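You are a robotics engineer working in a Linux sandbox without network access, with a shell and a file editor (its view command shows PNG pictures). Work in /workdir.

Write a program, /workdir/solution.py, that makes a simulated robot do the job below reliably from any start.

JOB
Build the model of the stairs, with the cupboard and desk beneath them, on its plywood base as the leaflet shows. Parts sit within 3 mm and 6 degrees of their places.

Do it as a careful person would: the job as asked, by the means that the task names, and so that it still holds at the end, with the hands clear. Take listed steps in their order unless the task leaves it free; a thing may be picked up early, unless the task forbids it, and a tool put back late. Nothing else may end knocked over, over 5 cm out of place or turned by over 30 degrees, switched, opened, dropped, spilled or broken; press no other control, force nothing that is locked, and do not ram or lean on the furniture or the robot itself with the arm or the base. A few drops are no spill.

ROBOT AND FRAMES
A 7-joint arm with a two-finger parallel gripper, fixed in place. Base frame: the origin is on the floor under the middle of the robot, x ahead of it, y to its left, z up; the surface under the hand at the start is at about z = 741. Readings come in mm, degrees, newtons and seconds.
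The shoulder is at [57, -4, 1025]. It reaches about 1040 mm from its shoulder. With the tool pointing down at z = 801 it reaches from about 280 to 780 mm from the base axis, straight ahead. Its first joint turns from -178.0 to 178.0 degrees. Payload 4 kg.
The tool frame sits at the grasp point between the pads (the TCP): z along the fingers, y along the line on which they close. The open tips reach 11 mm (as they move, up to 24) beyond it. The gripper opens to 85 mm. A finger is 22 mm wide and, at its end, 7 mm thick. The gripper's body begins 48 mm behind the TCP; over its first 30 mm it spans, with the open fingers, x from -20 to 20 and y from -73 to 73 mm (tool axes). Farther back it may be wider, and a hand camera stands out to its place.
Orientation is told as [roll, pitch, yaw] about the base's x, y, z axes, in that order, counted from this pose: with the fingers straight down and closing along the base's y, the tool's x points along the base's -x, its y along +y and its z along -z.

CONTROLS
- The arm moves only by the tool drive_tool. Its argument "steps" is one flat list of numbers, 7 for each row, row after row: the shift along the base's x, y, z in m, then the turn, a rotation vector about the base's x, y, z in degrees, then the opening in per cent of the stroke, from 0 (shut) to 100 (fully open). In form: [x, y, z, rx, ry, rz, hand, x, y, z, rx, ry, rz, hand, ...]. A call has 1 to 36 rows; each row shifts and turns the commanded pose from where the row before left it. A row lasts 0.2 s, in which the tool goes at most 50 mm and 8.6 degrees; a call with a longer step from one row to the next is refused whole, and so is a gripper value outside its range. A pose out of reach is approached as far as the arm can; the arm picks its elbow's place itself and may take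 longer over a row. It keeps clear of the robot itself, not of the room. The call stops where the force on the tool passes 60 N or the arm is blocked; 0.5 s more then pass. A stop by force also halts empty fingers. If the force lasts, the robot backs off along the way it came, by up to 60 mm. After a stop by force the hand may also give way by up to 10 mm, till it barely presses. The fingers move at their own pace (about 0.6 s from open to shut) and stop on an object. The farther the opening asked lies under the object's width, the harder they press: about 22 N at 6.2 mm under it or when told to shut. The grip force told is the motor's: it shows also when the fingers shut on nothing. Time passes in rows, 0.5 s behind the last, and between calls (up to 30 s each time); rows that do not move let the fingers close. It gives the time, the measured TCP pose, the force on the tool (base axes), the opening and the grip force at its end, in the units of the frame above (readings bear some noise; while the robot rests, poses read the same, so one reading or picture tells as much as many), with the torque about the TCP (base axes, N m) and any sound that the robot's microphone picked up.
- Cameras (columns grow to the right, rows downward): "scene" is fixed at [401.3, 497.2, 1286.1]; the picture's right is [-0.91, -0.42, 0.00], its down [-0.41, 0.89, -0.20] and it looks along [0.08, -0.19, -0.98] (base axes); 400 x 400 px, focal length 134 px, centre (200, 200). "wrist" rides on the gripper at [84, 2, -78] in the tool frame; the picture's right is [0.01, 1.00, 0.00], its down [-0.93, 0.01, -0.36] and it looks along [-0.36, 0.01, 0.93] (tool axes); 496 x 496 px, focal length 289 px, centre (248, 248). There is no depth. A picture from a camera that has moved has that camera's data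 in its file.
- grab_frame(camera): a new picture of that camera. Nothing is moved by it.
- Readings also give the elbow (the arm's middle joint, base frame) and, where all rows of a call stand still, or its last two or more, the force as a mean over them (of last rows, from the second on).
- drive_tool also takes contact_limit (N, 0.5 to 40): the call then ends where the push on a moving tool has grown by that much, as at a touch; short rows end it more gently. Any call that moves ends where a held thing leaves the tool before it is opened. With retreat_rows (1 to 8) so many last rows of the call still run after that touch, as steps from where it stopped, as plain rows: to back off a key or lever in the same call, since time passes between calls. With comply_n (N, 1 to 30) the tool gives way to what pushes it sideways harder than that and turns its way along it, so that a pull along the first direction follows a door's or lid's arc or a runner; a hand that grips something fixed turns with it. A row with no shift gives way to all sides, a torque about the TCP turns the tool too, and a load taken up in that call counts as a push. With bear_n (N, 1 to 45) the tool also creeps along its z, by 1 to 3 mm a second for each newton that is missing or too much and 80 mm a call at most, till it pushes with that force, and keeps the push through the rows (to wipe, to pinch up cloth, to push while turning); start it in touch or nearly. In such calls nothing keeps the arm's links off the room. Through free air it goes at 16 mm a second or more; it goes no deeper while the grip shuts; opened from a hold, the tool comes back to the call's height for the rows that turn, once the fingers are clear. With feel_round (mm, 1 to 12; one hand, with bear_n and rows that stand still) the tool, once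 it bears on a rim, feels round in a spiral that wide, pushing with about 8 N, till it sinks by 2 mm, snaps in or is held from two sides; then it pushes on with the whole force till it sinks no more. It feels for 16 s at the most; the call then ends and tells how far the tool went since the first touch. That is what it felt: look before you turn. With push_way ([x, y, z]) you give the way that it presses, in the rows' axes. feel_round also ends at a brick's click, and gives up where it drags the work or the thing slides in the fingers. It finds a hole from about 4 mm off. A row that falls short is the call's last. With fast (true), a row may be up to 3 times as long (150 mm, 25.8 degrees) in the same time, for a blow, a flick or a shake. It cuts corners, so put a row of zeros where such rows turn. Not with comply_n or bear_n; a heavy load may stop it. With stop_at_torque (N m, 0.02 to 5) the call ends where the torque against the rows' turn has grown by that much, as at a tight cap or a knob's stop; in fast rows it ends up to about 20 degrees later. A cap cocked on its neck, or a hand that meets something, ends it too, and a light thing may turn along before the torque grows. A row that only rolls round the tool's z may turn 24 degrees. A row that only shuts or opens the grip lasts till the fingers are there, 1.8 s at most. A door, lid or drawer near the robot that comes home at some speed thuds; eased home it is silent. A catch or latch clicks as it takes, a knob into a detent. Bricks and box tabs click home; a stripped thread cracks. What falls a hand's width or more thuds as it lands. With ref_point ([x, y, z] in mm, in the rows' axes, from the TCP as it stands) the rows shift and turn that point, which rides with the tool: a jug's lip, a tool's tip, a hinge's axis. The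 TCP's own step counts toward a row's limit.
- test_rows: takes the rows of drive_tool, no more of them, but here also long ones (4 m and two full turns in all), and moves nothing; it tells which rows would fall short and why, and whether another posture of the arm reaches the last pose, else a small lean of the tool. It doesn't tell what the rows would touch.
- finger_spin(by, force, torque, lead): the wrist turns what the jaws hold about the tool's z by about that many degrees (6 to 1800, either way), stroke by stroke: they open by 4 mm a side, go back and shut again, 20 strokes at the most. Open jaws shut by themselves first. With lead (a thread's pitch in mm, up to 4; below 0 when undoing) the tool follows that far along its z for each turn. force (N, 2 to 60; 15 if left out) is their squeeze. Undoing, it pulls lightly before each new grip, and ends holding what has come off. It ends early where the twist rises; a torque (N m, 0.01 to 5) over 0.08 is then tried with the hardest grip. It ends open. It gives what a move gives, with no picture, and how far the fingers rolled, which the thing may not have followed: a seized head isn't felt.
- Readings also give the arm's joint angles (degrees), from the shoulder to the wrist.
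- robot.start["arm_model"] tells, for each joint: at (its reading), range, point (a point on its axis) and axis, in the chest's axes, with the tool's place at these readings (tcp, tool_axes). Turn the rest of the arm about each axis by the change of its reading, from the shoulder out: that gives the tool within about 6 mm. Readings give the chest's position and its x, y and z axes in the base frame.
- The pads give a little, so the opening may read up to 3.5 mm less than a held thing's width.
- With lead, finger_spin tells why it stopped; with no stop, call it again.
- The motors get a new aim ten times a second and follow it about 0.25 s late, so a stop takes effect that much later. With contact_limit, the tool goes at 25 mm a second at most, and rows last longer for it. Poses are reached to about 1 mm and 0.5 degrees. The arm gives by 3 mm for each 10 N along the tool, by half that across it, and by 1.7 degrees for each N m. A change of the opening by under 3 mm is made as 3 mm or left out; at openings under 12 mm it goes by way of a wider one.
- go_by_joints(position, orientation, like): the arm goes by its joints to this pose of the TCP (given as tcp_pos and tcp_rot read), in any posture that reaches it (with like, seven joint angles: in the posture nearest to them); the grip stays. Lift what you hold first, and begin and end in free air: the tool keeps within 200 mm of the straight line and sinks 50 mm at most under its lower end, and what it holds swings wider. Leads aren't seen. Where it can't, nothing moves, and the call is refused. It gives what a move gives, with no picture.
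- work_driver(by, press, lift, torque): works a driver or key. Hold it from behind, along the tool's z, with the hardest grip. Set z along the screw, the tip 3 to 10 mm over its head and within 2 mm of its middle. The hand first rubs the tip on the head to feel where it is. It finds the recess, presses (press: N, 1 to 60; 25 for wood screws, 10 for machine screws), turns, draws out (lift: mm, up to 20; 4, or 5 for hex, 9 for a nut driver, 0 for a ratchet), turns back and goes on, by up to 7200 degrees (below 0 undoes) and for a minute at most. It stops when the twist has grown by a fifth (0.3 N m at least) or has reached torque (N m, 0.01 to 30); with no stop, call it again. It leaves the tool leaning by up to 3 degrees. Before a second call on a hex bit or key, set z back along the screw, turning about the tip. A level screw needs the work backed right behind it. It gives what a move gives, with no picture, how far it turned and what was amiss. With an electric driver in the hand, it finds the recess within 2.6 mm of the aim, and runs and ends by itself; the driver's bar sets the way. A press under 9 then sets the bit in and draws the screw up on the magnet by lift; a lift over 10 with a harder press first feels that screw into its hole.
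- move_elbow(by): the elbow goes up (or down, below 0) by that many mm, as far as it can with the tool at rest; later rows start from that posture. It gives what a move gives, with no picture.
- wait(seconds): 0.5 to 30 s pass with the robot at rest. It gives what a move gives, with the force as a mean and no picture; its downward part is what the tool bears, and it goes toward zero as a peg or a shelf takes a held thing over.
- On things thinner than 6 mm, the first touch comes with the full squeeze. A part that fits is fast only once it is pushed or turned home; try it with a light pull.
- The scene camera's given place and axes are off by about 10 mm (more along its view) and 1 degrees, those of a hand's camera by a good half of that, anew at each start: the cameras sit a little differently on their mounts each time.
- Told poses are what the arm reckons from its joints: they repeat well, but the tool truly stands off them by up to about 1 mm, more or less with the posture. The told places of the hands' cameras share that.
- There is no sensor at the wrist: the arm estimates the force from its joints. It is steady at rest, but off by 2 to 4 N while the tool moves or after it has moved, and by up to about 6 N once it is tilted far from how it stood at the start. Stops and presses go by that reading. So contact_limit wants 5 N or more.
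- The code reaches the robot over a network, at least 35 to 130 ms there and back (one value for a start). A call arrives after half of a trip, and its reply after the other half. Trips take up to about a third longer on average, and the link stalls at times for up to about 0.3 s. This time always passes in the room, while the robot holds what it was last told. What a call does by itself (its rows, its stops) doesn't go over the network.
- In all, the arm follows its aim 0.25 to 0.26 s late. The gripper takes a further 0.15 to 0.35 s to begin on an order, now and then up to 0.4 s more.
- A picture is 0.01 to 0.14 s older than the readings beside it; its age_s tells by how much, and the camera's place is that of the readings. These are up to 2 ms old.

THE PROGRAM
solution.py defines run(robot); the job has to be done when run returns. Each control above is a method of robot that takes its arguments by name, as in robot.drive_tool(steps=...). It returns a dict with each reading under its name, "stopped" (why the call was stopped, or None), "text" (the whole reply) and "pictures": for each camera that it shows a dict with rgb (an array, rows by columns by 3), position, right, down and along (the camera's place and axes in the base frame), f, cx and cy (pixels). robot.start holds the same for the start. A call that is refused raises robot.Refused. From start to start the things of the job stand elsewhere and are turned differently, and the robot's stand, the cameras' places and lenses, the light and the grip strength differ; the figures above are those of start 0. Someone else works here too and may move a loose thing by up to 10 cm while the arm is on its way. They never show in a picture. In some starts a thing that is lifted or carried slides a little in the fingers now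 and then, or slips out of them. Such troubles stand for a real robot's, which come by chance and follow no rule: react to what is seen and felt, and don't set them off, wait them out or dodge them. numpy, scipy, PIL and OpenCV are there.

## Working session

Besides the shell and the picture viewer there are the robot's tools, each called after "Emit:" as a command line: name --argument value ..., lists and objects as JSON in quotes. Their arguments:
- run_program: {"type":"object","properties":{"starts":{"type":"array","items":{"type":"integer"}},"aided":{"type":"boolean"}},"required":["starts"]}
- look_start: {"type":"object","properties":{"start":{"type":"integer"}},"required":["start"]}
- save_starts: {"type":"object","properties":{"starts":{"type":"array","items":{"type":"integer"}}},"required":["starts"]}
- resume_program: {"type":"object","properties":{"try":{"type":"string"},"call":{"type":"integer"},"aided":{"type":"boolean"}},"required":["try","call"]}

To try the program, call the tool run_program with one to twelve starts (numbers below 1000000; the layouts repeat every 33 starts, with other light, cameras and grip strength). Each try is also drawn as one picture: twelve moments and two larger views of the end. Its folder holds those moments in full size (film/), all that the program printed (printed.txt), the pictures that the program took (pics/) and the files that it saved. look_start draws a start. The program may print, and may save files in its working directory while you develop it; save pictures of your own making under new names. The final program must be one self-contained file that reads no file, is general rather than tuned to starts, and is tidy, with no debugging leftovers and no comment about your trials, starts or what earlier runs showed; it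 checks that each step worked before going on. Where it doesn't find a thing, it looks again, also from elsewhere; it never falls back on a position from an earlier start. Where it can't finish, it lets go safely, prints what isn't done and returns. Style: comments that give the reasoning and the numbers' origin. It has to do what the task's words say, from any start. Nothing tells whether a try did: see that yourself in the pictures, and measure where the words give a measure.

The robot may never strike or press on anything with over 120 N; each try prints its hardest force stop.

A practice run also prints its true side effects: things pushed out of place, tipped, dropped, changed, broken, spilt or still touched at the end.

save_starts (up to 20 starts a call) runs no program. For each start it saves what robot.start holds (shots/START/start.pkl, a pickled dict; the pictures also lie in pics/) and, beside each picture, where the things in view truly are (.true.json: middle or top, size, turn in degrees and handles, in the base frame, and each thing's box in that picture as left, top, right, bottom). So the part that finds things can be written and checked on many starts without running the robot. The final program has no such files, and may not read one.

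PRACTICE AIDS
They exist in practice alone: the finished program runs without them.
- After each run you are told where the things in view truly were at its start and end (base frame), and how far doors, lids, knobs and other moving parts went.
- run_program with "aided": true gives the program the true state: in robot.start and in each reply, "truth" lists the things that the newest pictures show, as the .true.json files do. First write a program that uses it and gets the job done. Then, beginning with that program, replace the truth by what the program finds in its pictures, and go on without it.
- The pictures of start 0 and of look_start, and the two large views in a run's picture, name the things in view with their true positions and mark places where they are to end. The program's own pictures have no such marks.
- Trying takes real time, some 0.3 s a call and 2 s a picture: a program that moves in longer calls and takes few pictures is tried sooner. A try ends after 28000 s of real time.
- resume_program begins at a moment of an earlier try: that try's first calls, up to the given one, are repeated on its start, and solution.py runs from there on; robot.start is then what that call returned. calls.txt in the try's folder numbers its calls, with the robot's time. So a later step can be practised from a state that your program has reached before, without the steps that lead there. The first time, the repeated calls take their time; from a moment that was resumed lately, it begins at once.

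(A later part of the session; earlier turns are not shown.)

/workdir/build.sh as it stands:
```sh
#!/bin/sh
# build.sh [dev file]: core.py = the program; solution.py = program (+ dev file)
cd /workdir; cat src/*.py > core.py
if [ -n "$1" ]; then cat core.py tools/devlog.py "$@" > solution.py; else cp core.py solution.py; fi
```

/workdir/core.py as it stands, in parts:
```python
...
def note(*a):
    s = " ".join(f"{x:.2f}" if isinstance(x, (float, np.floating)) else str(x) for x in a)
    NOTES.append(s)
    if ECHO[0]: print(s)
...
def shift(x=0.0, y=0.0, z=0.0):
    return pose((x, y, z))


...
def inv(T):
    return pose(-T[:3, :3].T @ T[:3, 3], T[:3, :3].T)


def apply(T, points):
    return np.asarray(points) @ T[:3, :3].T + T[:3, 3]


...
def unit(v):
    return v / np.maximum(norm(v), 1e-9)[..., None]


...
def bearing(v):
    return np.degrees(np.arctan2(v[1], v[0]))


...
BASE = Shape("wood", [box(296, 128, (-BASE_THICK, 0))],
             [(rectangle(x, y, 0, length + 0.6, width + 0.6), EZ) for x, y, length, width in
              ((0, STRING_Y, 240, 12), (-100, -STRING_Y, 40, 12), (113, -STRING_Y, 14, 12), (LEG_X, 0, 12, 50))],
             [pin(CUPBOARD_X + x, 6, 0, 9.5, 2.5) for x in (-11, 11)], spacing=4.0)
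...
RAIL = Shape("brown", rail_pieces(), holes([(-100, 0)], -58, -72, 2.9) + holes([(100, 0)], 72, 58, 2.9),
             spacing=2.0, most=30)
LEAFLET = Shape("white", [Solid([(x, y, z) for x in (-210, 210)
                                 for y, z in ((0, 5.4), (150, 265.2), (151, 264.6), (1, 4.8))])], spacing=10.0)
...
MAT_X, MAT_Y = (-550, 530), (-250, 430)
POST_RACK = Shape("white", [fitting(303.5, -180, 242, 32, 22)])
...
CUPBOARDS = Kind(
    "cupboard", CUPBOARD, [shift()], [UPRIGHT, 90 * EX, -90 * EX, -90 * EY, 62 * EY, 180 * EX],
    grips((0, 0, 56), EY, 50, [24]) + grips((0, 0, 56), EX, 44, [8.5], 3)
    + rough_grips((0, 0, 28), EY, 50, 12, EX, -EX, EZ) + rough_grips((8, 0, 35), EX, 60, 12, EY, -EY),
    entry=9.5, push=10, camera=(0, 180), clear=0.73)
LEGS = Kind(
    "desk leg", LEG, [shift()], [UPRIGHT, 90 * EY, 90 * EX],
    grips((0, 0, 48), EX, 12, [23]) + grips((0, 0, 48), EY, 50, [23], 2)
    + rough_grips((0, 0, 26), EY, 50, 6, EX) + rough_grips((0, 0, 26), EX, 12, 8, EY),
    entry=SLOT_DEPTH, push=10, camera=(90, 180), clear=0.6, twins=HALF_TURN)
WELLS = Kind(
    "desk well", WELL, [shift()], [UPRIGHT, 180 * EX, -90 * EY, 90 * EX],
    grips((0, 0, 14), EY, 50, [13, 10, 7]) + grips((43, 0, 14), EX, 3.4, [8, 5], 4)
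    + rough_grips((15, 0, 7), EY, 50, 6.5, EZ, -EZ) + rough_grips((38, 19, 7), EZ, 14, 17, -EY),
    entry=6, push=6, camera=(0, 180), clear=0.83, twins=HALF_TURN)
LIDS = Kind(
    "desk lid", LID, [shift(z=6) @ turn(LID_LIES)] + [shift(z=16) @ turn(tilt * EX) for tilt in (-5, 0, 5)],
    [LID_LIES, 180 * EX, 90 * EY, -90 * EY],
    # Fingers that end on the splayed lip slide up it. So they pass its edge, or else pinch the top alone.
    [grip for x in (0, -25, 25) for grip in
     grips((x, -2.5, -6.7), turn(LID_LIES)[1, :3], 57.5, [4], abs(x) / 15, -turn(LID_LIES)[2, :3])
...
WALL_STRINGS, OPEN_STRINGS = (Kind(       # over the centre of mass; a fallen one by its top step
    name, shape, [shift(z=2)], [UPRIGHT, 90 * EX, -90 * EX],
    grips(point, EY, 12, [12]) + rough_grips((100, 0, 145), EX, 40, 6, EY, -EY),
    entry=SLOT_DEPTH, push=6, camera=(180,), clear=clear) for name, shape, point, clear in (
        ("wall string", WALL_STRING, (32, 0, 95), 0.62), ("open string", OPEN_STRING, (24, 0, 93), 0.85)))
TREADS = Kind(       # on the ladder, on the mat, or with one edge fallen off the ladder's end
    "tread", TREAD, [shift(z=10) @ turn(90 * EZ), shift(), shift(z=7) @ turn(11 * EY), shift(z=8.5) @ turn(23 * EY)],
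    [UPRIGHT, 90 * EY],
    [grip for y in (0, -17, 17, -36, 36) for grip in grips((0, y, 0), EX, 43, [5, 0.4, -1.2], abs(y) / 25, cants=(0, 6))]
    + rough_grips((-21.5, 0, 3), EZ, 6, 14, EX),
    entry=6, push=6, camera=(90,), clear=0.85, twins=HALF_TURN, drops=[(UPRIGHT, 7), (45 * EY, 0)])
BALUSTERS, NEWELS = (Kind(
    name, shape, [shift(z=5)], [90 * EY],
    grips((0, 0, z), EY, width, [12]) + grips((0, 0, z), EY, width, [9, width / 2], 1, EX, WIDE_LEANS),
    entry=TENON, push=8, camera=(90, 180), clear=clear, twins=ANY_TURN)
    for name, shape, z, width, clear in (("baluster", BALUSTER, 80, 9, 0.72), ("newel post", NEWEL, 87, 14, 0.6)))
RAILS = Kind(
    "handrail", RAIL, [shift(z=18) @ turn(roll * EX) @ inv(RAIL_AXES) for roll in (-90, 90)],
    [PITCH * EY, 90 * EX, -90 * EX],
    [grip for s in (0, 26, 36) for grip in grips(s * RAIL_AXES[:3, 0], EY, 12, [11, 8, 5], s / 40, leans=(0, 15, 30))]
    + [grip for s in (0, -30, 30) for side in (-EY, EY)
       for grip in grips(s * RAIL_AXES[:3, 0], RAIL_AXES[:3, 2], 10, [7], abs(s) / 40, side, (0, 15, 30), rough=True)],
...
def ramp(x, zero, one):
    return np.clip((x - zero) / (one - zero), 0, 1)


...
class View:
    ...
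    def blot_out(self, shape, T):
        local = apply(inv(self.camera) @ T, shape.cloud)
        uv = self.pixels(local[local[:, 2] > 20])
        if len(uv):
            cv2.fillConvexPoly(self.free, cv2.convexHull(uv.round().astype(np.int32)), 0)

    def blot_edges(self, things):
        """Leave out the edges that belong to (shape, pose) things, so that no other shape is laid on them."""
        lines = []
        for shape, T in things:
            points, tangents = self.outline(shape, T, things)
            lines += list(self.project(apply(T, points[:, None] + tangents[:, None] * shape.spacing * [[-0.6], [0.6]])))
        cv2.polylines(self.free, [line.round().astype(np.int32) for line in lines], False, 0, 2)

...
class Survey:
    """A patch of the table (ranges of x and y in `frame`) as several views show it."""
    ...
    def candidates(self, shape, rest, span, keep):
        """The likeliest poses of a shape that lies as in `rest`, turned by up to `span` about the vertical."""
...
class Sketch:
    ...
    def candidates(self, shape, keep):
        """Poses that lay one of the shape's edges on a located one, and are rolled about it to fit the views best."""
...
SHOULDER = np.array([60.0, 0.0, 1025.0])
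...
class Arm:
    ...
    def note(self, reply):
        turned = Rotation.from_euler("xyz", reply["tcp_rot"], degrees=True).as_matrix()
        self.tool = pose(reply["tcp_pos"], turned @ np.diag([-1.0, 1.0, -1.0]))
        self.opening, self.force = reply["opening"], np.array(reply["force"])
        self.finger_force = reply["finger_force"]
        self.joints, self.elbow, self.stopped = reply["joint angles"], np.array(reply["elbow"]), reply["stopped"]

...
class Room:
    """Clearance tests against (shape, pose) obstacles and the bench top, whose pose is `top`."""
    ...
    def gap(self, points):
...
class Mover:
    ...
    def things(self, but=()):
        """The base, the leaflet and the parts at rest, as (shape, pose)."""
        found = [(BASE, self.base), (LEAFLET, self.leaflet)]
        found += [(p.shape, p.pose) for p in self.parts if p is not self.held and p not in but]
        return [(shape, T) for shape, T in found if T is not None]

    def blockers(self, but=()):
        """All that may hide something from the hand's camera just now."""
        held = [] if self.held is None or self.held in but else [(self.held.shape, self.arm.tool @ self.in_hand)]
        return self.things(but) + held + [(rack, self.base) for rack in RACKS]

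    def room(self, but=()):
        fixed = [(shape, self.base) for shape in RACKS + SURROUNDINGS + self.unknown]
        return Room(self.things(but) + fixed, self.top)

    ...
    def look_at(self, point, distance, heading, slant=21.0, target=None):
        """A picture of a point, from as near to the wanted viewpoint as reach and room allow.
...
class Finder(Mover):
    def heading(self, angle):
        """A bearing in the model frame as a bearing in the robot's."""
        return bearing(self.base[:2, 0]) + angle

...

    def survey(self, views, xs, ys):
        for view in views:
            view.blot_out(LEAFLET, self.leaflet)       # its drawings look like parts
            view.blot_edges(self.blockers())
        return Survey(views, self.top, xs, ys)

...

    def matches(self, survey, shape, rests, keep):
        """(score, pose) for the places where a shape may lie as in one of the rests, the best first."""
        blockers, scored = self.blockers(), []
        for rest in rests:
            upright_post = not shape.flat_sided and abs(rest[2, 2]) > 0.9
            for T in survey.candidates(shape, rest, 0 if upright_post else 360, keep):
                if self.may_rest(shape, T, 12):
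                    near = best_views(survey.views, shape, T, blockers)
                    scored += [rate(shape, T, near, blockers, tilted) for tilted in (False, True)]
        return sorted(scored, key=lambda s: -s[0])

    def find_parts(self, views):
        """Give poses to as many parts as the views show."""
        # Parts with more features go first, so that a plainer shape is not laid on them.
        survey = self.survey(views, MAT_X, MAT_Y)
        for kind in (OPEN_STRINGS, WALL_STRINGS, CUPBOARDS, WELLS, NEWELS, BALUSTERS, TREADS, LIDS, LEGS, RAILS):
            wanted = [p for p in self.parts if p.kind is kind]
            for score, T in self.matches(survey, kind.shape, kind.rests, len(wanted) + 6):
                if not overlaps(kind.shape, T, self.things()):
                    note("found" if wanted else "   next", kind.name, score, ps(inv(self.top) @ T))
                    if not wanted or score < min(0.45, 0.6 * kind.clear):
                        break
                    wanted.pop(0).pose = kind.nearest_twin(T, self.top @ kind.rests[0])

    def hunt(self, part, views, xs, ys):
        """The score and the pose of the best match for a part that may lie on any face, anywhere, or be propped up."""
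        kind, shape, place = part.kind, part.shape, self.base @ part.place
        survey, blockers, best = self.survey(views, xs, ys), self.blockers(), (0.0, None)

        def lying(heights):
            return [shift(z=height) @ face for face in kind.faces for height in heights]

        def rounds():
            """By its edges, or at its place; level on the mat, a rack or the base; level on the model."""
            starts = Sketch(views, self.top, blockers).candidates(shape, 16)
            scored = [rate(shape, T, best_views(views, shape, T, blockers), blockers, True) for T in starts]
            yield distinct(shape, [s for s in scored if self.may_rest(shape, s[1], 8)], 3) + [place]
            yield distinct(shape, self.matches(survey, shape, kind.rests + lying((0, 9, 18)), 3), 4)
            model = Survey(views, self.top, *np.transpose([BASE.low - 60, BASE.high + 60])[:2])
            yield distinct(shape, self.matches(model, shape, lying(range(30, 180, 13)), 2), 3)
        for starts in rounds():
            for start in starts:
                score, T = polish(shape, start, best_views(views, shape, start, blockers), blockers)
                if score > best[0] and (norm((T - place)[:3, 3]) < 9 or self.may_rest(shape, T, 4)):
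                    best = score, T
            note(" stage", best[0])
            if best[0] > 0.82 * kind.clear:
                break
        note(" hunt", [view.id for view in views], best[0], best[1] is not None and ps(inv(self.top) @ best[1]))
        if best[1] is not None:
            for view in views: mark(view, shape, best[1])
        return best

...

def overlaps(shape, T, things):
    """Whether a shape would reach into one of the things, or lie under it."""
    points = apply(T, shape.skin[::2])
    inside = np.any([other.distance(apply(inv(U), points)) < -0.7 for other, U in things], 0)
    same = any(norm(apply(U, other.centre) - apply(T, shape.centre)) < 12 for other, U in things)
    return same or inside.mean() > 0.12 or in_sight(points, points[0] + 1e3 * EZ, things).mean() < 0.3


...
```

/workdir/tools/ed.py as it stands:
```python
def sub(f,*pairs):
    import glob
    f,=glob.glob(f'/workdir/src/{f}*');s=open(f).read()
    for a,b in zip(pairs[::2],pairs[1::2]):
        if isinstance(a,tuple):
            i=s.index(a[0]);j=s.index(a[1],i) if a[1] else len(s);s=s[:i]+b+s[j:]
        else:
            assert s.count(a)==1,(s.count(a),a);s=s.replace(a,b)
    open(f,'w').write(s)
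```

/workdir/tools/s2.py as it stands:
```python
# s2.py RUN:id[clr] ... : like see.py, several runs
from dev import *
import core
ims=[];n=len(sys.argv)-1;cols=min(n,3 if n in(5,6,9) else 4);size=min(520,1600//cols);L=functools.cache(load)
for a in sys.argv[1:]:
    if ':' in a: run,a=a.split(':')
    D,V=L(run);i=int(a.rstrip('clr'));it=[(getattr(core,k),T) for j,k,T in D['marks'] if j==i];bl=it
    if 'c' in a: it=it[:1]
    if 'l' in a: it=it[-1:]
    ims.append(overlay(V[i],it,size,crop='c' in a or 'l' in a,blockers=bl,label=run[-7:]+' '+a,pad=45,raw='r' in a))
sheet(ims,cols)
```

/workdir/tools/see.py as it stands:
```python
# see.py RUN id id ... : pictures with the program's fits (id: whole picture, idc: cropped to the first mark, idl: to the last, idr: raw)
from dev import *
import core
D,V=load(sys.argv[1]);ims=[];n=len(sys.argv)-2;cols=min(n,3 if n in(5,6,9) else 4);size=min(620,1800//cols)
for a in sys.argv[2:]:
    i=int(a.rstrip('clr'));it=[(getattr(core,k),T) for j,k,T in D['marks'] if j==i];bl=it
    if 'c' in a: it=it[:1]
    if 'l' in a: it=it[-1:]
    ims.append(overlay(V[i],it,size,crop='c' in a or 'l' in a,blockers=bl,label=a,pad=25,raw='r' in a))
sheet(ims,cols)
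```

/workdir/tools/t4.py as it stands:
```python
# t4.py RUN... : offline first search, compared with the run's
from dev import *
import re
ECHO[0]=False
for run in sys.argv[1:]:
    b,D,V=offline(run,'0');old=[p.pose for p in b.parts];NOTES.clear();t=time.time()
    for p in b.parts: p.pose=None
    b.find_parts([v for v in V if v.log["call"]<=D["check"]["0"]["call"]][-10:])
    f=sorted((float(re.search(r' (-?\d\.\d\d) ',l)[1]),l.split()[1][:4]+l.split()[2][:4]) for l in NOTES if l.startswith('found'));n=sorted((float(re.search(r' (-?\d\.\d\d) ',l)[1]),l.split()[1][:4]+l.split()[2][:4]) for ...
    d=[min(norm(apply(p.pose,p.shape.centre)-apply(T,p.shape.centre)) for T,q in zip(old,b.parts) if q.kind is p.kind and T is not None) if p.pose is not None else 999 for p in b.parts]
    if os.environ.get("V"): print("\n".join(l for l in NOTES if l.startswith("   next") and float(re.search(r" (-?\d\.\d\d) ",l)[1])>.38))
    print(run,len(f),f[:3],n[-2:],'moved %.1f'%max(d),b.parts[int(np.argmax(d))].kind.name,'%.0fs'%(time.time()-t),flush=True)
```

View /workdir/v/a.png

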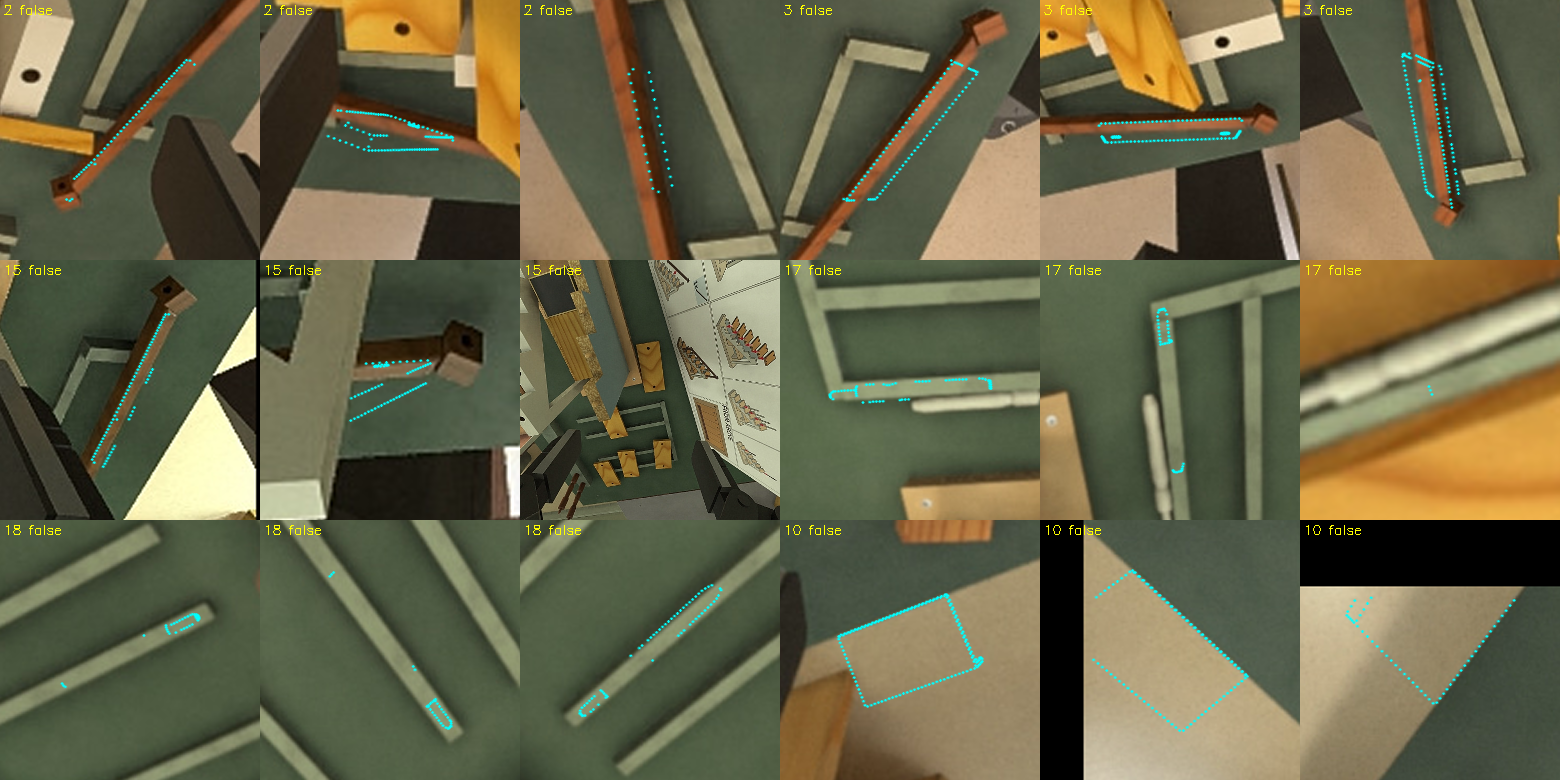

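```bash
cd /workdir/tools; python3 - <<'E'
from ed import sub
sub('70',('    def survey(self','    def matches(self'),'''    def blot_known(self, views):
        """The leaflet's drawings look like parts, and the handrail's rounded corners like a tread's edge."""
        for view in views:
            view.blot_edges(self.blockers())
            for shape, T in self.things():
                if shape in (LEAFLET, RAIL):
                    view.blot_out(shape, T)

    def may_rest(self, shape, T, margin):
        """Whether a shape would touch something that can bear it, give or take the margin, and have the room."""
        bearers = Room([thing for thing in self.blockers() if thing[0] is not LEAFLET], self.top)
        points = apply(T, shape.cloud)
        height, off_bench = bearers.height(points), apply(inv(self.top) @ T, shape.centre)[1] < MAT_Y[0] - 10
        if off_bench or height < -margin or min(height, bearers.gap(points)) > margin or overlaps(shape, T, self.things()):
            return False
        # What cuts through a board is not freed by a small shift. Slots and holes excuse the base and standing posts.
        boards = Room([thing for thing in bearers.obstacles if thing[0] is not BASE and thing[0].flat_sided], self.top)
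        return is_standing_post(shape, T) or any(boards.gap(points + 0.7 * margin * unit(np.array(way))) > -0.7
                                                 for way in itertools.product((0, 1, -1), repeat=3))

''','''            upright_post = not shape.flat_sided and abs(rest[2, 2]) > 0.9
''','','0 if upright_post else 360','0 if is_standing_post(shape, rest) else 360',
'def overlaps(shape','''def is_standing_post(shape, T):
    return not shape.flat_sided and T[2, 2] > 0.9


def overlaps(shape''',
'''        survey = self.survey(views, MAT_X, MAT_Y)
        for kind in (OPEN_STRINGS, WALL_STRINGS, CUPBOARDS, WELLS, NEWELS, BALUSTERS, TREADS, LIDS, LEGS, RAILS):
''','''        survey = Survey(views, self.top, MAT_X, MAT_Y)
        for kind in (OPEN_STRINGS, WALL_STRINGS, CUPBOARDS, WELLS, RAILS, NEWELS, BALUSTERS, TREADS, LIDS, LEGS):
            self.blot_known(views)
''','''                if not overlaps(kind.shape, T, self.things()):
                    note(''','''                if self.may_rest(kind.shape, T, 6):
                    note(''',
'''        survey, blockers, best = self.survey(views, xs, ys), self.blockers(), (0.0, None)
''','''        survey, blockers, best = Survey(views, self.top, xs, ys), self.blockers(), (0.0, None)
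        self.blot_known(views)
''')
E
cd ..; ./build.sh; cd tools; (F=1 timeout 570 python3 hb.py 2 3 15 17 18 10 7 > /tmp/h1.txt 2>&1; timeout 200 python3 t4.py 015_start13 015_start15 013_start8 >> /tmp/h1.txt) & timeout 570 python3 t4.py 015_start0 011_start1 017_start2 011_start5 011_start6 013_start10 015_start11 011_start12 017_start16 017_start19 > /tmp/h2.txt 2>&1; wait; cat /tmp/h1.txt /tmp/h2.txt
```

```text
2 017_start19:10t1:150 tread 0.79 9s tilt None off nan z nan,nan false 0.42 0.79 0.21 0.42 0.42
3 017_start19:10t1:170 tread 0.70 8s tilt None off nan z nan,nan false 0.24 0.70 0.14 0.14 0.24
15 015_start14:7t1:72 tread 0.88 8s tilt None off nan z nan,nan false 0.36 0.88 0.04 0.36 0.36
17 015_start15:14t1:113 baluster 0.80 6s tilt 91 off 0.8 z 1,-2 false 0.59 0.80 0.12 0.59
18 015_start15:14t3:127 baluster 0.00 13s tilt 0 0.00 0.00 0.00
10 015_start0:3t2:41 desk lid 0.84 8s tilt 16 off 1.0 z 11,-1 false 0.37 0.84 0.36 0.37 0.37
7 017_start2:16t1:145 newel post 0.55 6s tilt 90 off 1.0 z 1,-2 false 0.29 0.55 0.00 0.00 0.29
015_start13 19 [(0.05, 'wallstri'), (0.21, 'openstri'), (0.38, 'newepost')] [(0.41, 'balu0.41'), (0.48, 'trea0.48')] moved 999.0 wall string 33s
015_start15 19 [(0.07, 'wallstri'), (0.16, 'openstri'), (0.46, 'newepost')] [(0.31, 'deskwell'), (0.42, 'trea0.42')] moved 999.0 wall string 33s
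013_start8 18 [(0.13, 'openstri'), (0.36, 'balu0.36'), (0.49, 'newepost')] [(0.4, 'deskwell'), (0.46, 'trea0.46')] moved 999.0 wall string 34s
015_start0 19 [(0.03, 'wallstri'), (0.32, 'newepost'), (0.48, 'hand0.48')] [(0.2, 'cupb0.20'), (0.44, 'trea0.44')] moved 999.0 wall string 33s
011_start1 19 [(0.04, 'wallstri'), (0.21, 'openstri'), (0.44, 'balu0.44')] [(0.44, 'deskwell'), (0.51, 'trea0.51')] moved 999.0 wall string 33s
017_start2 18 [(0.58, 'hand0.58'), (0.58, 'newepost'), (0.62, 'newepost')] [(0.13, 'newepost'), (0.21, 'cupb0.21')] moved 999.0 wall string 32s
011_start5 19 [(0.12, 'wallstri'), (0.53, 'newepost'), (0.54, 'newepost')] [(0.3, 'desklid'), (0.32, 'trea0.32')] moved 999.0 wall string 34s
011_start6 19 [(0.08, 'wallstri'), (0.15, 'openstri'), (0.48, 'balu0.48')] [(0.27, 'cupb0.27'), (0.27, 'deskleg')] moved 999.0 wall string 35s
013_start10 19 [(0.07, 'wallstri'), (0.29, 'openstri'), (0.48, 'newepost')] [(0.22, 'balu0.22'), (0.23, 'cupb0.23')] moved 999.0 wall string 34s
015_start11 18 [(0.11, 'openstri'), (0.41, 'newepost'), (0.43, 'hand0.43')] [(0.25, 'deskleg'), (0.27, 'trea0.27')] moved 999.0 wall string 34s
011_start12 18 [(0.13, 'openstri'), (0.5, 'balu0.50'), (0.54, 'balu0.54')] [(0.42, 'deskwell'), (0.5, 'trea0.50')] moved 999.0 wall string 33s
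017_start16 19 [(0.14, 'wallstri'), (0.38, 'openstri'), (0.61, 'hand0.61')] [(0.43, 'deskwell'), (0.45, 'trea0.45')] moved 999.0 wall string 34s
017_start19 19 [(0.51, 'newepost'), (0.53, 'balu0.53'), (0.57, 'balu0.57')] [(0.39, 'deskwell'), (0.5, 'trea0.50')] moved 0.1 tread 34s
```

```bash
cd /workdir/tools; grep -E "baluster|newel" ../runs/017_start18/notes.txt | head -12; python3 s2.py 017_start18:17r 18r 33r 34r 35r 16r
```

```text
found newel post 0.43 (368.0 -180.2 4.3 | -0.1 -0.0 -0.0)
found newel post 0.42 (408.1 -180.2 4.3 | -0.1 -0.0 0.0)
   next newel post 0.06 (419.0 161.5 5.6 | -0.0 -0.0 -0.0)
found baluster 0.27 (245.8 -180.0 4.3 | 0.0 0.0 -0.0)
```

View /workdir/v/a.png

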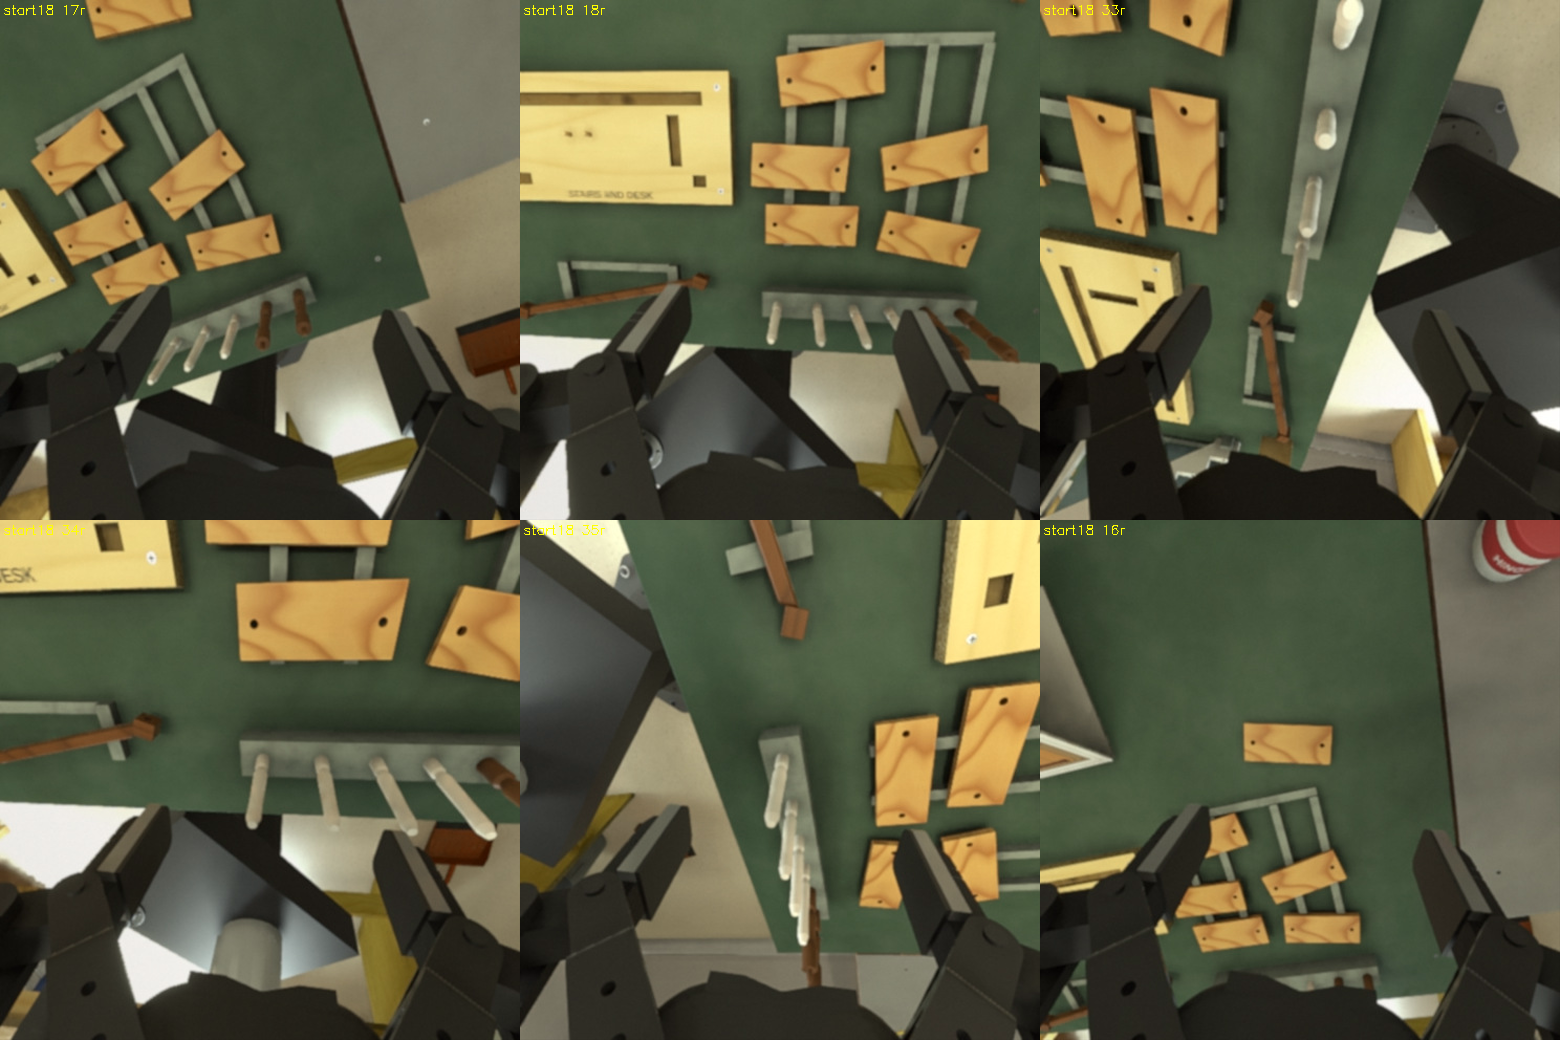

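```bash
cd /workdir/tools; python3 - <<'E'
from ed import sub
sub('70',('        # What cuts through a board','    def matches(self'),'''        # What cuts through a board is not freed by a small shift. An upright part may stand in a slot or a hole.
        boards = Room([thing for thing in bearers.obstacles if thing[0].flat_sided], self.top)
        return T[2, 2] > 0.9 or any(boards.gap(points + 0.7 * margin * unit(np.array(way))) > -0.7
                                    for way in itertools.product((0, 1, -1), repeat=3))

''','''def is_standing_post(shape, T):
    return not shape.flat_sided and T[2, 2] > 0.9


''','','''            for T in survey.candidates(shape, rest, 0 if is_standing_post(shape, rest) else 360''','''            upright_post = not shape.flat_sided and rest[2, 2] > 0.9
            for T in survey.candidates(shape, rest, 0 if upright_post else 360''',
('        """Pictures of the whole mat from above."""','    def find_leaflet'),'''        """Pictures of the whole mat from above, and closer ones from the side of the slender posts in their rack."""
        spots = [(x, -130) for x in (0, -220, -420)] + [(x, 110) for x in (-420, -220, 0, 200, 380)]
        spots = apply(self.top, [(x, y, 0) for x, y in spots + [(380, -130), (200, -130)]])
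        posts = apply(self.base, POST_RACK.centre + [(-60, 0, 50), (60, 0, 50)])
        return ([self.look_at(spot, 340, bearing(spot - SHOULDER), 8) for spot in spots]
                + [self.look_at(spot, 210, self.heading(90), 35) for spot in posts])

''')
sub('40','''    total, shown, whole = 0.0, 1.0, 1.0
''','''    total, count, shown = 0.0, 1.0, [0.0] * (len(views) > 1)
''','''            shown += weight.sum()
            whole += facing[front].sum()
    return min(total / shown / enough, 1.0) * ramp(shown / whole, 0, 0.45)''','''            count += weight.sum()
            shown.append(weight.sum() / facing[front].sum())
    return min(total / count / enough, 1.0) * ramp(np.mean(sorted(shown)[-2:] or 0), 0, 0.5)''','[0.0] * (len(views) > 1)','[]')
E
cd ..; ./build.sh; cd tools; (F=1 timeout 570 python3 hb.py 2 3 15 17 19 4 5 0 30 31 > /tmp/h1.txt 2>&1) & timeout 570 python3 t4.py 015_start0 011_start1 017_start2 011_start5 011_start6 013_start10 015_start11 011_start12 017_start16 017_start19 015_start13 015_start15 013_start8 > /tmp/h2.txt 2>&1; wait; cat /tmp/h1.txt /tmp/h2.txt
```

```text
2 017_start19:10t1:150 tread 0.79 8s tilt None off nan z nan,nan false 0.42 0.79 0.19 0.42 0.42
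3 017_start19:10t1:170 tread 0.70 7s tilt None off nan z nan,nan false 0.31 0.70 0.13 0.31 0.31
15 015_start14:7t1:72 tread 0.88 8s tilt None off nan z nan,nan false 0.36 0.88 0.05 0.36 0.36
17 015_start15:14t1:113 baluster 0.80 6s tilt 91 off 0.8 z 1,-2 false 0.21 0.80 0.21 0.21 0.21
19 015_start15:15t1:169 baluster 0.81 5s tilt 91 off 0.4 z 1,-1 false 0.30 0.81 0.30 0.30 0.30
4 017_start10:1t1:45 desk leg 0.53 4s tilt 10 off 0.7 z -0,-5 false 0.37 0.53 0.29 0.33 0.37
5 017_start17:3t1:53 desk lid 0.70 5s tilt 2 off 0.9 z -1,1 false 0.71 0.70 0.71
0 017_start10:4t1:71 wall string 0.73 9s tilt 61 off 1.3 z -1,-3 false 0.11 0.73 0.05 0.11 0.11
30 017_start18:4t1:95 wall string 0.79 9s tilt 90 off 1.5 z -1,-1 false 0.14 0.79 0.08 0.14 0.14
31 017_start18:5t1:104 open string 0.76 7s tilt 90 off 1.1 z -2,-1 false 0.17 0.76 0.17 0.17 0.17
015_start0 19 [(0.55, 'hand0.55'), (0.56, 'deskleg'), (0.58, 'balu0.58')] [(0.39, 'deskwell'), (0.44, 'trea0.44')] moved 0.2 handrail 33s
011_start1 19 [(0.65, 'hand0.65'), (0.72, 'deskleg'), (0.72, 'newepost')] [(0.46, 'deskwell'), (0.51, 'trea0.51')] moved 0.2 baluster 35s
017_start2 19 [(0.58, 'hand0.58'), (0.58, 'newepost'), (0.62, 'newepost')] [(0.4, 'deskwell'), (0.46, 'trea0.46')] moved 0.1 baluster 35s
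011_start5 19 [(0.54, 'newepost'), (0.55, 'newepost'), (0.61, 'hand0.61')] [(0.45, 'trea0.45'), (0.47, 'desklid')] moved 0.2 tread 32s
011_start6 19 [(0.63, 'hand0.63'), (0.65, 'newepost'), (0.67, 'newepost')] [(0.5, 'trea0.50'), (0.52, 'deskwell')] moved 0.2 desk lid 32s
013_start10 19 [(0.55, 'deskleg'), (0.57, 'newepost'), (0.58, 'hand0.58')] [(0.36, 'deskwell'), (0.45, 'trea0.45')] moved 0.2 tread 32s
015_start11 19 [(0.43, 'hand0.43'), (0.5, 'balu0.50'), (0.54, 'balu0.54')] [(0.34, 'deskwell'), (0.39, 'trea0.39')] moved 0.6 handrail 30s
011_start12 19 [(0.56, 'newepost'), (0.57, 'hand0.57'), (0.58, 'newepost')] [(0.42, 'wallstri'), (0.5, 'trea0.50')] moved 0.2 desk lid 33s
017_start16 19 [(0.63, 'hand0.63'), (0.66, 'newepost'), (0.66, 'newepost')] [(0.48, 'deskwell'), (0.5, 'trea0.50')] moved 0.4 tread 29s
017_start19 19 [(0.6, 'hand0.60'), (0.64, 'newepost'), (0.67, 'balu0.67')] [(0.39, 'deskwell'), (0.5, 'trea0.50')] moved 0.0 handrail 31s
015_start13 19 [(0.58, 'trea0.58'), (0.62, 'newepost'), (0.64, 'hand0.64')] [(0.46, 'deskwell'), (0.48, 'trea0.48')] moved 0.7 tread 30s
015_start15 19 [(0.52, 'hand0.52'), (0.54, 'balu0.54'), (0.55, 'cupb0.55')] [(0.36, 'deskwell'), (0.42, 'trea0.42')] moved 0.2 wall string 29s
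013_start8 19 [(0.57, 'newepost'), (0.61, 'newepost'), (0.64, 'hand0.64')] [(0.42, 'deskwell'), (0.55, 'trea0.55')] moved 0.2 desk lid 28s
```

View /workdir/v/a.png

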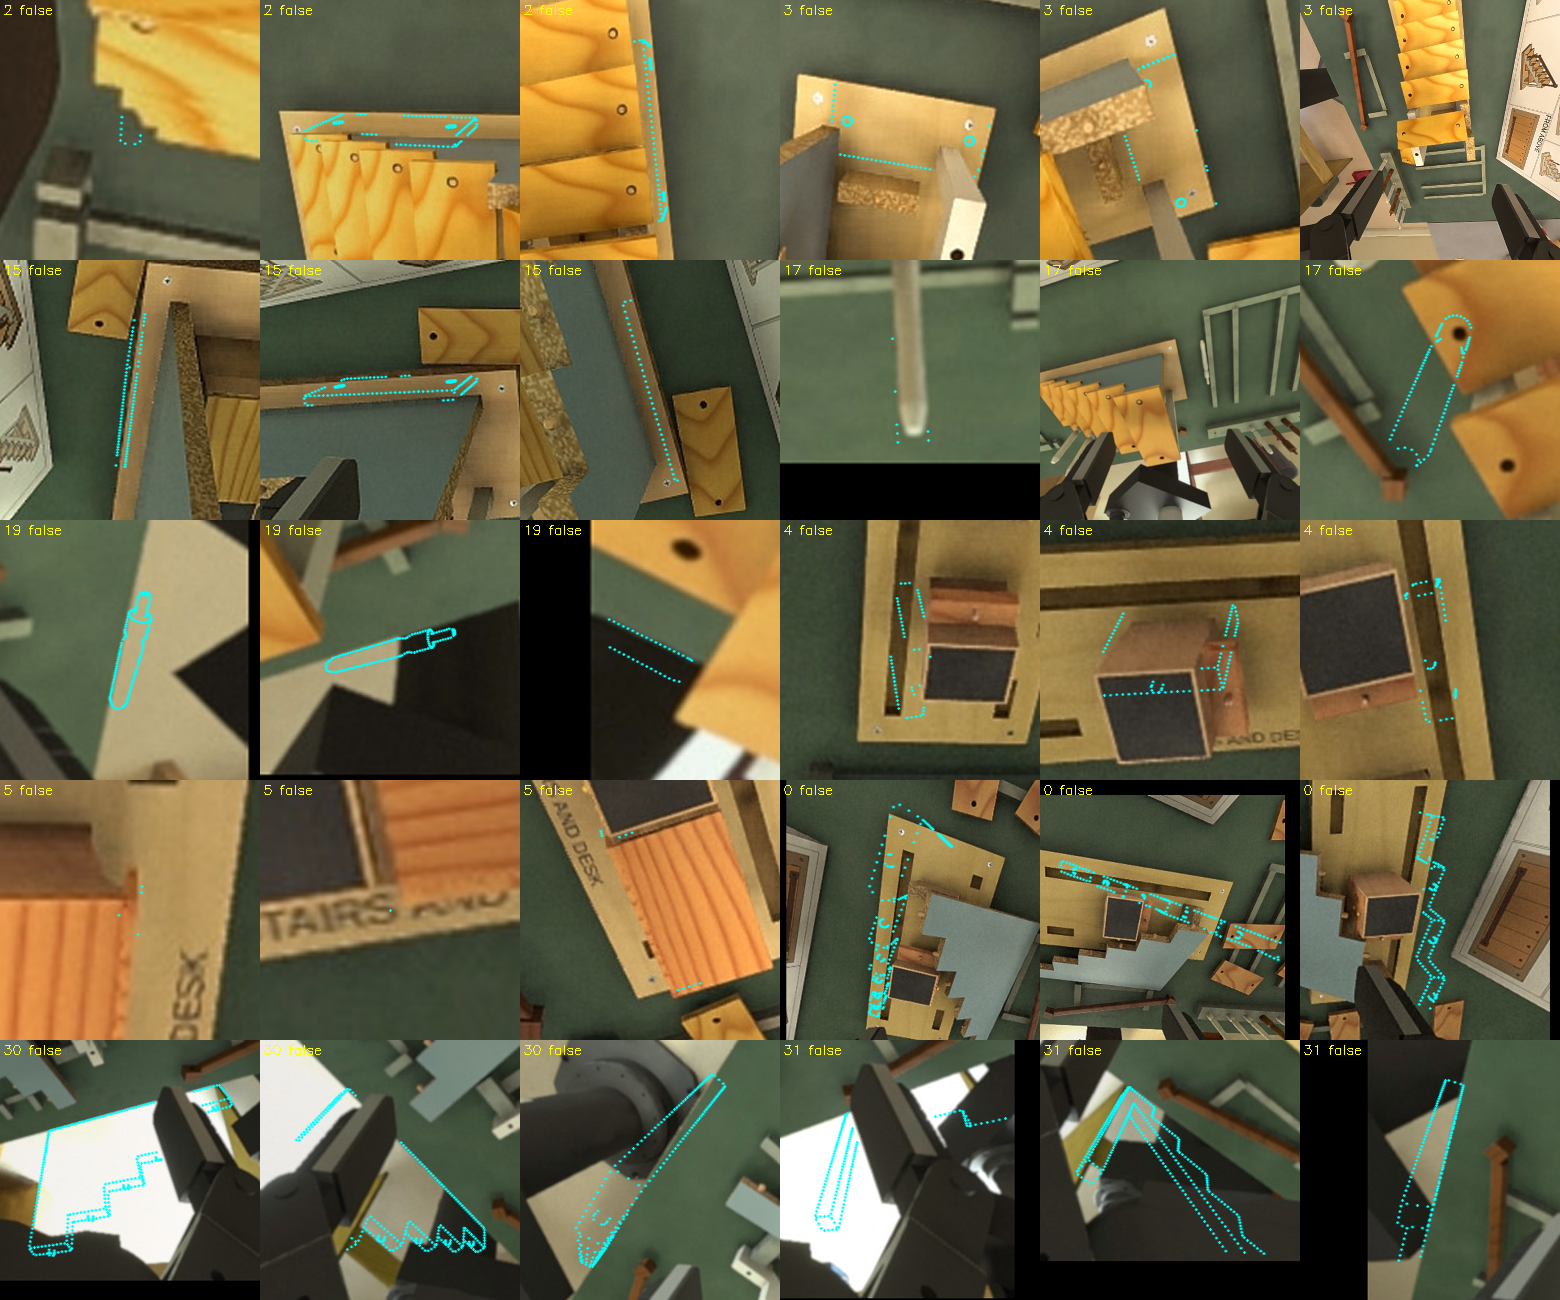

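```bash
cd /workdir/tools; grep -h -B3 -A2 -E "robot's body|REFUSED" ../runs/01*/notes.txt | cut -c1-330 | head -24; python3 why.py 017_start18:4r2:4 017_start18:5r2:5 017_start2:15:15 017_start2:17t2:17 017_start19:14r4:14 017_start17:14:14 017_start17:15:15 017_start19:11:11 017_start18:0:0 017_start19:2:2
```

```text
 hunt [33, 34, 35] 0.72 (200.1 -180.0 5.6 | -0.2 0.2 -0.0)
  [98] move_elbow 
 hunt [36, 37, 38, 39, 40, 41, 42, 43, 44, 45, 46, 47, 48, 49] 0.33 (-539.2 -203.8 76.2 | 179.4 88.9 -91.0)
  [120] drive_tool out of reach, approached as far as the arm can: row 19 (row 19: the arm would meet the robot's body; short by 5.0 mm and 7.0 degrees)
  [121] drive_tool out of reach, approached as far as the arm can: row 1 (row 1: the arm would meet the robot's body; short by 4.0 mm and 6.0 degrees)
  [122] drive_tool out of reach, approached as far as the arm can: row 1 (row 1: the arm would meet the robot's body; short by 3.0 mm and 5.0 degrees)
  [125] move_elbow 
 hunt [52, 53, 54, 55, 56, 57, 58, 59, 60, 61, 62, 63, 64, 65] 0.33 (-517.8 -153.2 155.6 | 179.4 88.7 -90.9)
wall string (-275.9 -65.0 23.1 | -90.3 1.0 96.2) r 626
  g6 w40 c1.0 lean 1 reach -94 table 15.1 fing 19.5 table arm 16.0 BALUSTER [-0. 92. 47.] 805
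  g7 w40 c1.0 lean 1 reach -94 table 15.1 fing 19.5 table arm 16.0 BALUSTER [  -0.   92. -133.] 805
  g14 w40 c2.0 lean 20 reach -181 table 15.1 fing 19.5 table arm -1.2 surr [ 13. 106.  43.] 885
  g15 w40 c2.0 lean 20 reach -181 table 15.1 fing 19.5 table arm 16.0 BALUSTER [  13.  106. -137.] 885
open string (-222.6 -40.1 23.4 | 89.7 0.2 89.9) r 607
  g16 w40 c2.0 lean 20 reach 34 table 19.0 fing 0.2 BASE arm 16.0 BALUSTER [-26.  49.  93.] 579
  g17 w40 c2.0 lean 20 reach 34 table 19.0 fing 0.2 BASE arm 16.0 BALUSTER [-26.  49. -87.] 579
  g8 w40 c1.0 lean 0 reach 43 table 18.9 fing 0.2 BASE arm 16.0 BALUSTER [ 0. 58. 65.] 618
  g9 w40 c1.0 lean 0 reach 43 table 18.9 fing 0.2 BASE arm 16.0 BALUSTER [   0.   58. -115.] 618
baluster (76.7 -103.6 5.3 | -90.9 -62.9 69.7) r 483
  g43 w9 c4.8 lean 47 reach 0 table -2.0 fing -2.2 table arm 11.3 RAIL [-111.   45. -164.] 366
  g38 w9 c4.3 lean 39 reach 16 table -2.0 fing -2.7 table arm 3.8 RAIL [-117.   33.   13.] 363
  g47 w9 c5.2 lean 54 reach 5 table 0.9 fing -3.9 BASE arm 7.4 RAIL [-86.  53. 167.] 428
  g42 w9 c4.8 lean 45 reach 29 table 0.9 fing -4.1 BASE arm -1.0 table [-83.  44. -22.] 425
newel post (204.3 -88.6 7.2 | -88.9 -83.5 82.7) r 502
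  g38 w14 c4.3 lean 37 reach 33 table -0.5 fing -2.4 table arm 7.1 rack [-54.  48. -27.] 481
  g39 w14 c4.3 lean 37 reach 19 table -0.5 fing -2.4 table arm 16.0 BALUSTER [-54.  48. 153.] 481
  g43 w14 c4.8 lean 46 reach 14 table -0.5 fing -2.5 table arm 16.0 BALUSTER [-56.  57. 158.] 500
  g47 w14 c5.2 lean 55 reach 11 table -0.5 fing -2.7 BASE arm 10.7 rack [-58.  67. 161.] 523
baluster (119.4 -75.6 4.8 | -103.8 -89.7 107.7) r 566
  g30 w9 c3.5 lean 35 reach 15 table -3.9 fing 0.5 table arm 14.2 TREAD [-85.  30.  18.] 431
  g31 w9 c3.5 lean 35 reach -0 table -3.9 fing -0.1 table arm 14.2 TREAD [ -85.   30. -162.] 431
  g44 w9 c4.8 lean 52 reach 1 table -4.0 fing -0.9 table arm 9.9 rack [ 79.  53. 166.] 468
  g40 w9 c4.3 lean 45 reach 3 table -4.0 fing 1.8 table arm 16.0 BALUSTER [ 88.  43. 162.] 435
baluster (-232.4 -10.6 5.1 | -90.5 14.9 -8.4) r 664
  g31 w9 c3.5 lean 24 reach 28 table -1.8 fing -2.3 table arm 16.0 BALUSTER [ 26.  64. -47.] 685
  g30 w9 c3.5 lean 24 reach 12 table -1.8 fing -2.5 table arm 16.0 BALUSTER [ -9.  27. 158.] 598
  g31 w9 c3.5 lean 24 reach 12 table -1.8 fing -2.5 table arm 16.0 BALUSTER [ -9.  27. -22.] 598
  g43 w9 c4.8 lean 46 reach -2 table -1.8 fing -2.5 table arm 16.0 BALUSTER [ 137.   21. -174.] 502
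baluster (-232.4 -10.6 5.1 | -90.5 14.9 -8.4) r 664
  g31 w9 c3.5 lean 24 reach 28 table -1.8 fing -2.3 table arm 16.0 BALUSTER [ 26.  64. -47.] 685
  g30 w9 c3.5 lean 24 reach 12 table -1.8 fing -2.5 table arm 16.0 BALUSTER [ -9.  27. 158.] 598
  g31 w9 c3.5 lean 24 reach 12 table -1.8 fing -2.5 table arm 16.0 BALUSTER [ -9.  27. -22.] 598
  g43 w9 c4.8 lean 46 reach -2 table -1.8 fing -2.5 table arm 16.0 BALUSTER [ 137.   21. -174.] 502
tread (184.8 -119.0 5.9 | 0.0 -17.9 82.8) r 541
  g496 w43 c5.4 lean 12 reach 8 table 0.2 fing 16.2 table arm 2.4 NEWEL [ -5.  23. -77.] 469
  g497 w43 c5.4 lean 12 reach 8 table 0.2 fing 16.2 table arm 7.4 BALUSTER [ -5.  23. 103.] 469
  g510 w43 c5.4 lean 12 reach 8 table 0.2 fing 16.2 table arm 7.4 BALUSTER [ -5.  23. 103.] 469
  g511 w43 c5.4 lean 12 reach 8 table 0.2 fing 16.2 table arm 2.4 NEWEL [ -5.  23. -77.] 469
cupboard (-349.0 198.3 0.5 | 0.2 -0.1 -152.0) r 872
  g111 w44 c4.5 lean 30 reach 0 table 49.2 fing 19.5 BALUSTER arm -6.6 WALL_STRING [  7.  49. -14.] 712
  g115 w44 c5.2 lean 45 reach -1 table 49.2 fing -1.9 WALL_STRING arm -9.6 WALL_STRING [ 34.  15. -42.] 642
  g110 w44 c4.5 lean 30 reach 0 table 49.2 fing 19.5 BALUSTER arm -9.8 WALL_STRING [  7.  49. 166.] 712
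  g63 w60 c2.8 lean 54 reach -4 table 27.8 fing -2.3 WALL_STRING arm -9.8 WALL_STRING [ 118.   12. -126.] 620
desk well (-337.6 40.3 -0.5 | -0.0 0.0 -74.1) r 757
  g24 w50 c2.0 lean 20 reach 22 table 1.2 fing -6.4 WALL_STRING arm -6.2 WALL_STRING [  8.  37. -19.] 633
  g3 w50 c0.8 lean 15 reach 36 table 1.7 fing -6.5 WALL_STRING arm 2.6 WALL_STRING [  4.  51. -15.] 674
  g4 w50 c0.8 lean 15 reach 36 table 1.7 fing -6.5 WALL_STRING arm 2.6 WALL_STRING [  4.  51. -15.] 674
  g35 w50 c2.2 lean 15 reach 37 table 4.7 fing -6.5 WALL_STRING arm 2.6 WALL_STRING [  4.  52. -15.] 675
```

```bash
cd /workdir/tools; cat e5.py; cut -c1-220 ../runs/019_start19/notes.txt | grep -v hunt | head -60
```

```text
def drag(b,p,local,way,dist,press=1.5,opening=13):
    a=b.arm;room=b.room([p]);pt=apply(p.pose,local);way=b.base[:3,:3]@unit(np.array(way,float));f=finger_cloud(opening)
    top=apply(p.pose,p.shape.cloud);pt[2]=top[norm((top-pt)[:,:2])<16][:,2].max()
    out=np.cross(unit((pt-SHOULDER)*(1,1,0)),EZ)
    for tilt,off,q in itertools.product([out*x for x in(0,8,15,25)]+[v*x for x in(10,20,30,40) for v in circle(0,0,0,1,8)],(0,4,8),(0,180,90,270)):
        T=pose(pt+off*way)@turn(tilt)@hand_axes(bearing(way)+q)@shift(z=-tip_reach(opening));T=shift(z=pt[2]-apply(T,f)[:,2].min())@T
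        if all(slack(U)>0 and room.hand_gap(U,f)>0.5 for U in(T,shift(z=25)@T,pose(dist*way)@T)): break
    else: print(p.kind.name,'no way');return
    a.set_grip(opening);b.travel(shift(z=25)@T)
    a.drive(straight(a.aim,shift(z=-6)@T,2),contact_limit=5);z=(a.tool-T)[2,3];f0=a.force
    S=shift(z=-press)@a.aim;a.drive([S,S]+straight(S,pose(dist*way)@S,5));f1=a.force
    a.glide([shift(z=25)@a.aim]);old=p.pose;b.find_again(p)
    print(p.kind.name,'tilt %.0f off %d z %.1f'%(norm(tilt),off,z),f0,f1,'moved',b.base[:3,:3].T@apply(p.pose-old,p.shape.centre),'turn %.0f'%norm(turn_between(old,p.pose)))
def run(robot):
    b=begin(robot);P=b.parts
    for k,*x in VAR:
        try: drag(b,P[k],*x)
        except Exception: print(traceback.format_exc()[-200:])
    finish(b)
  [621] wait 
```

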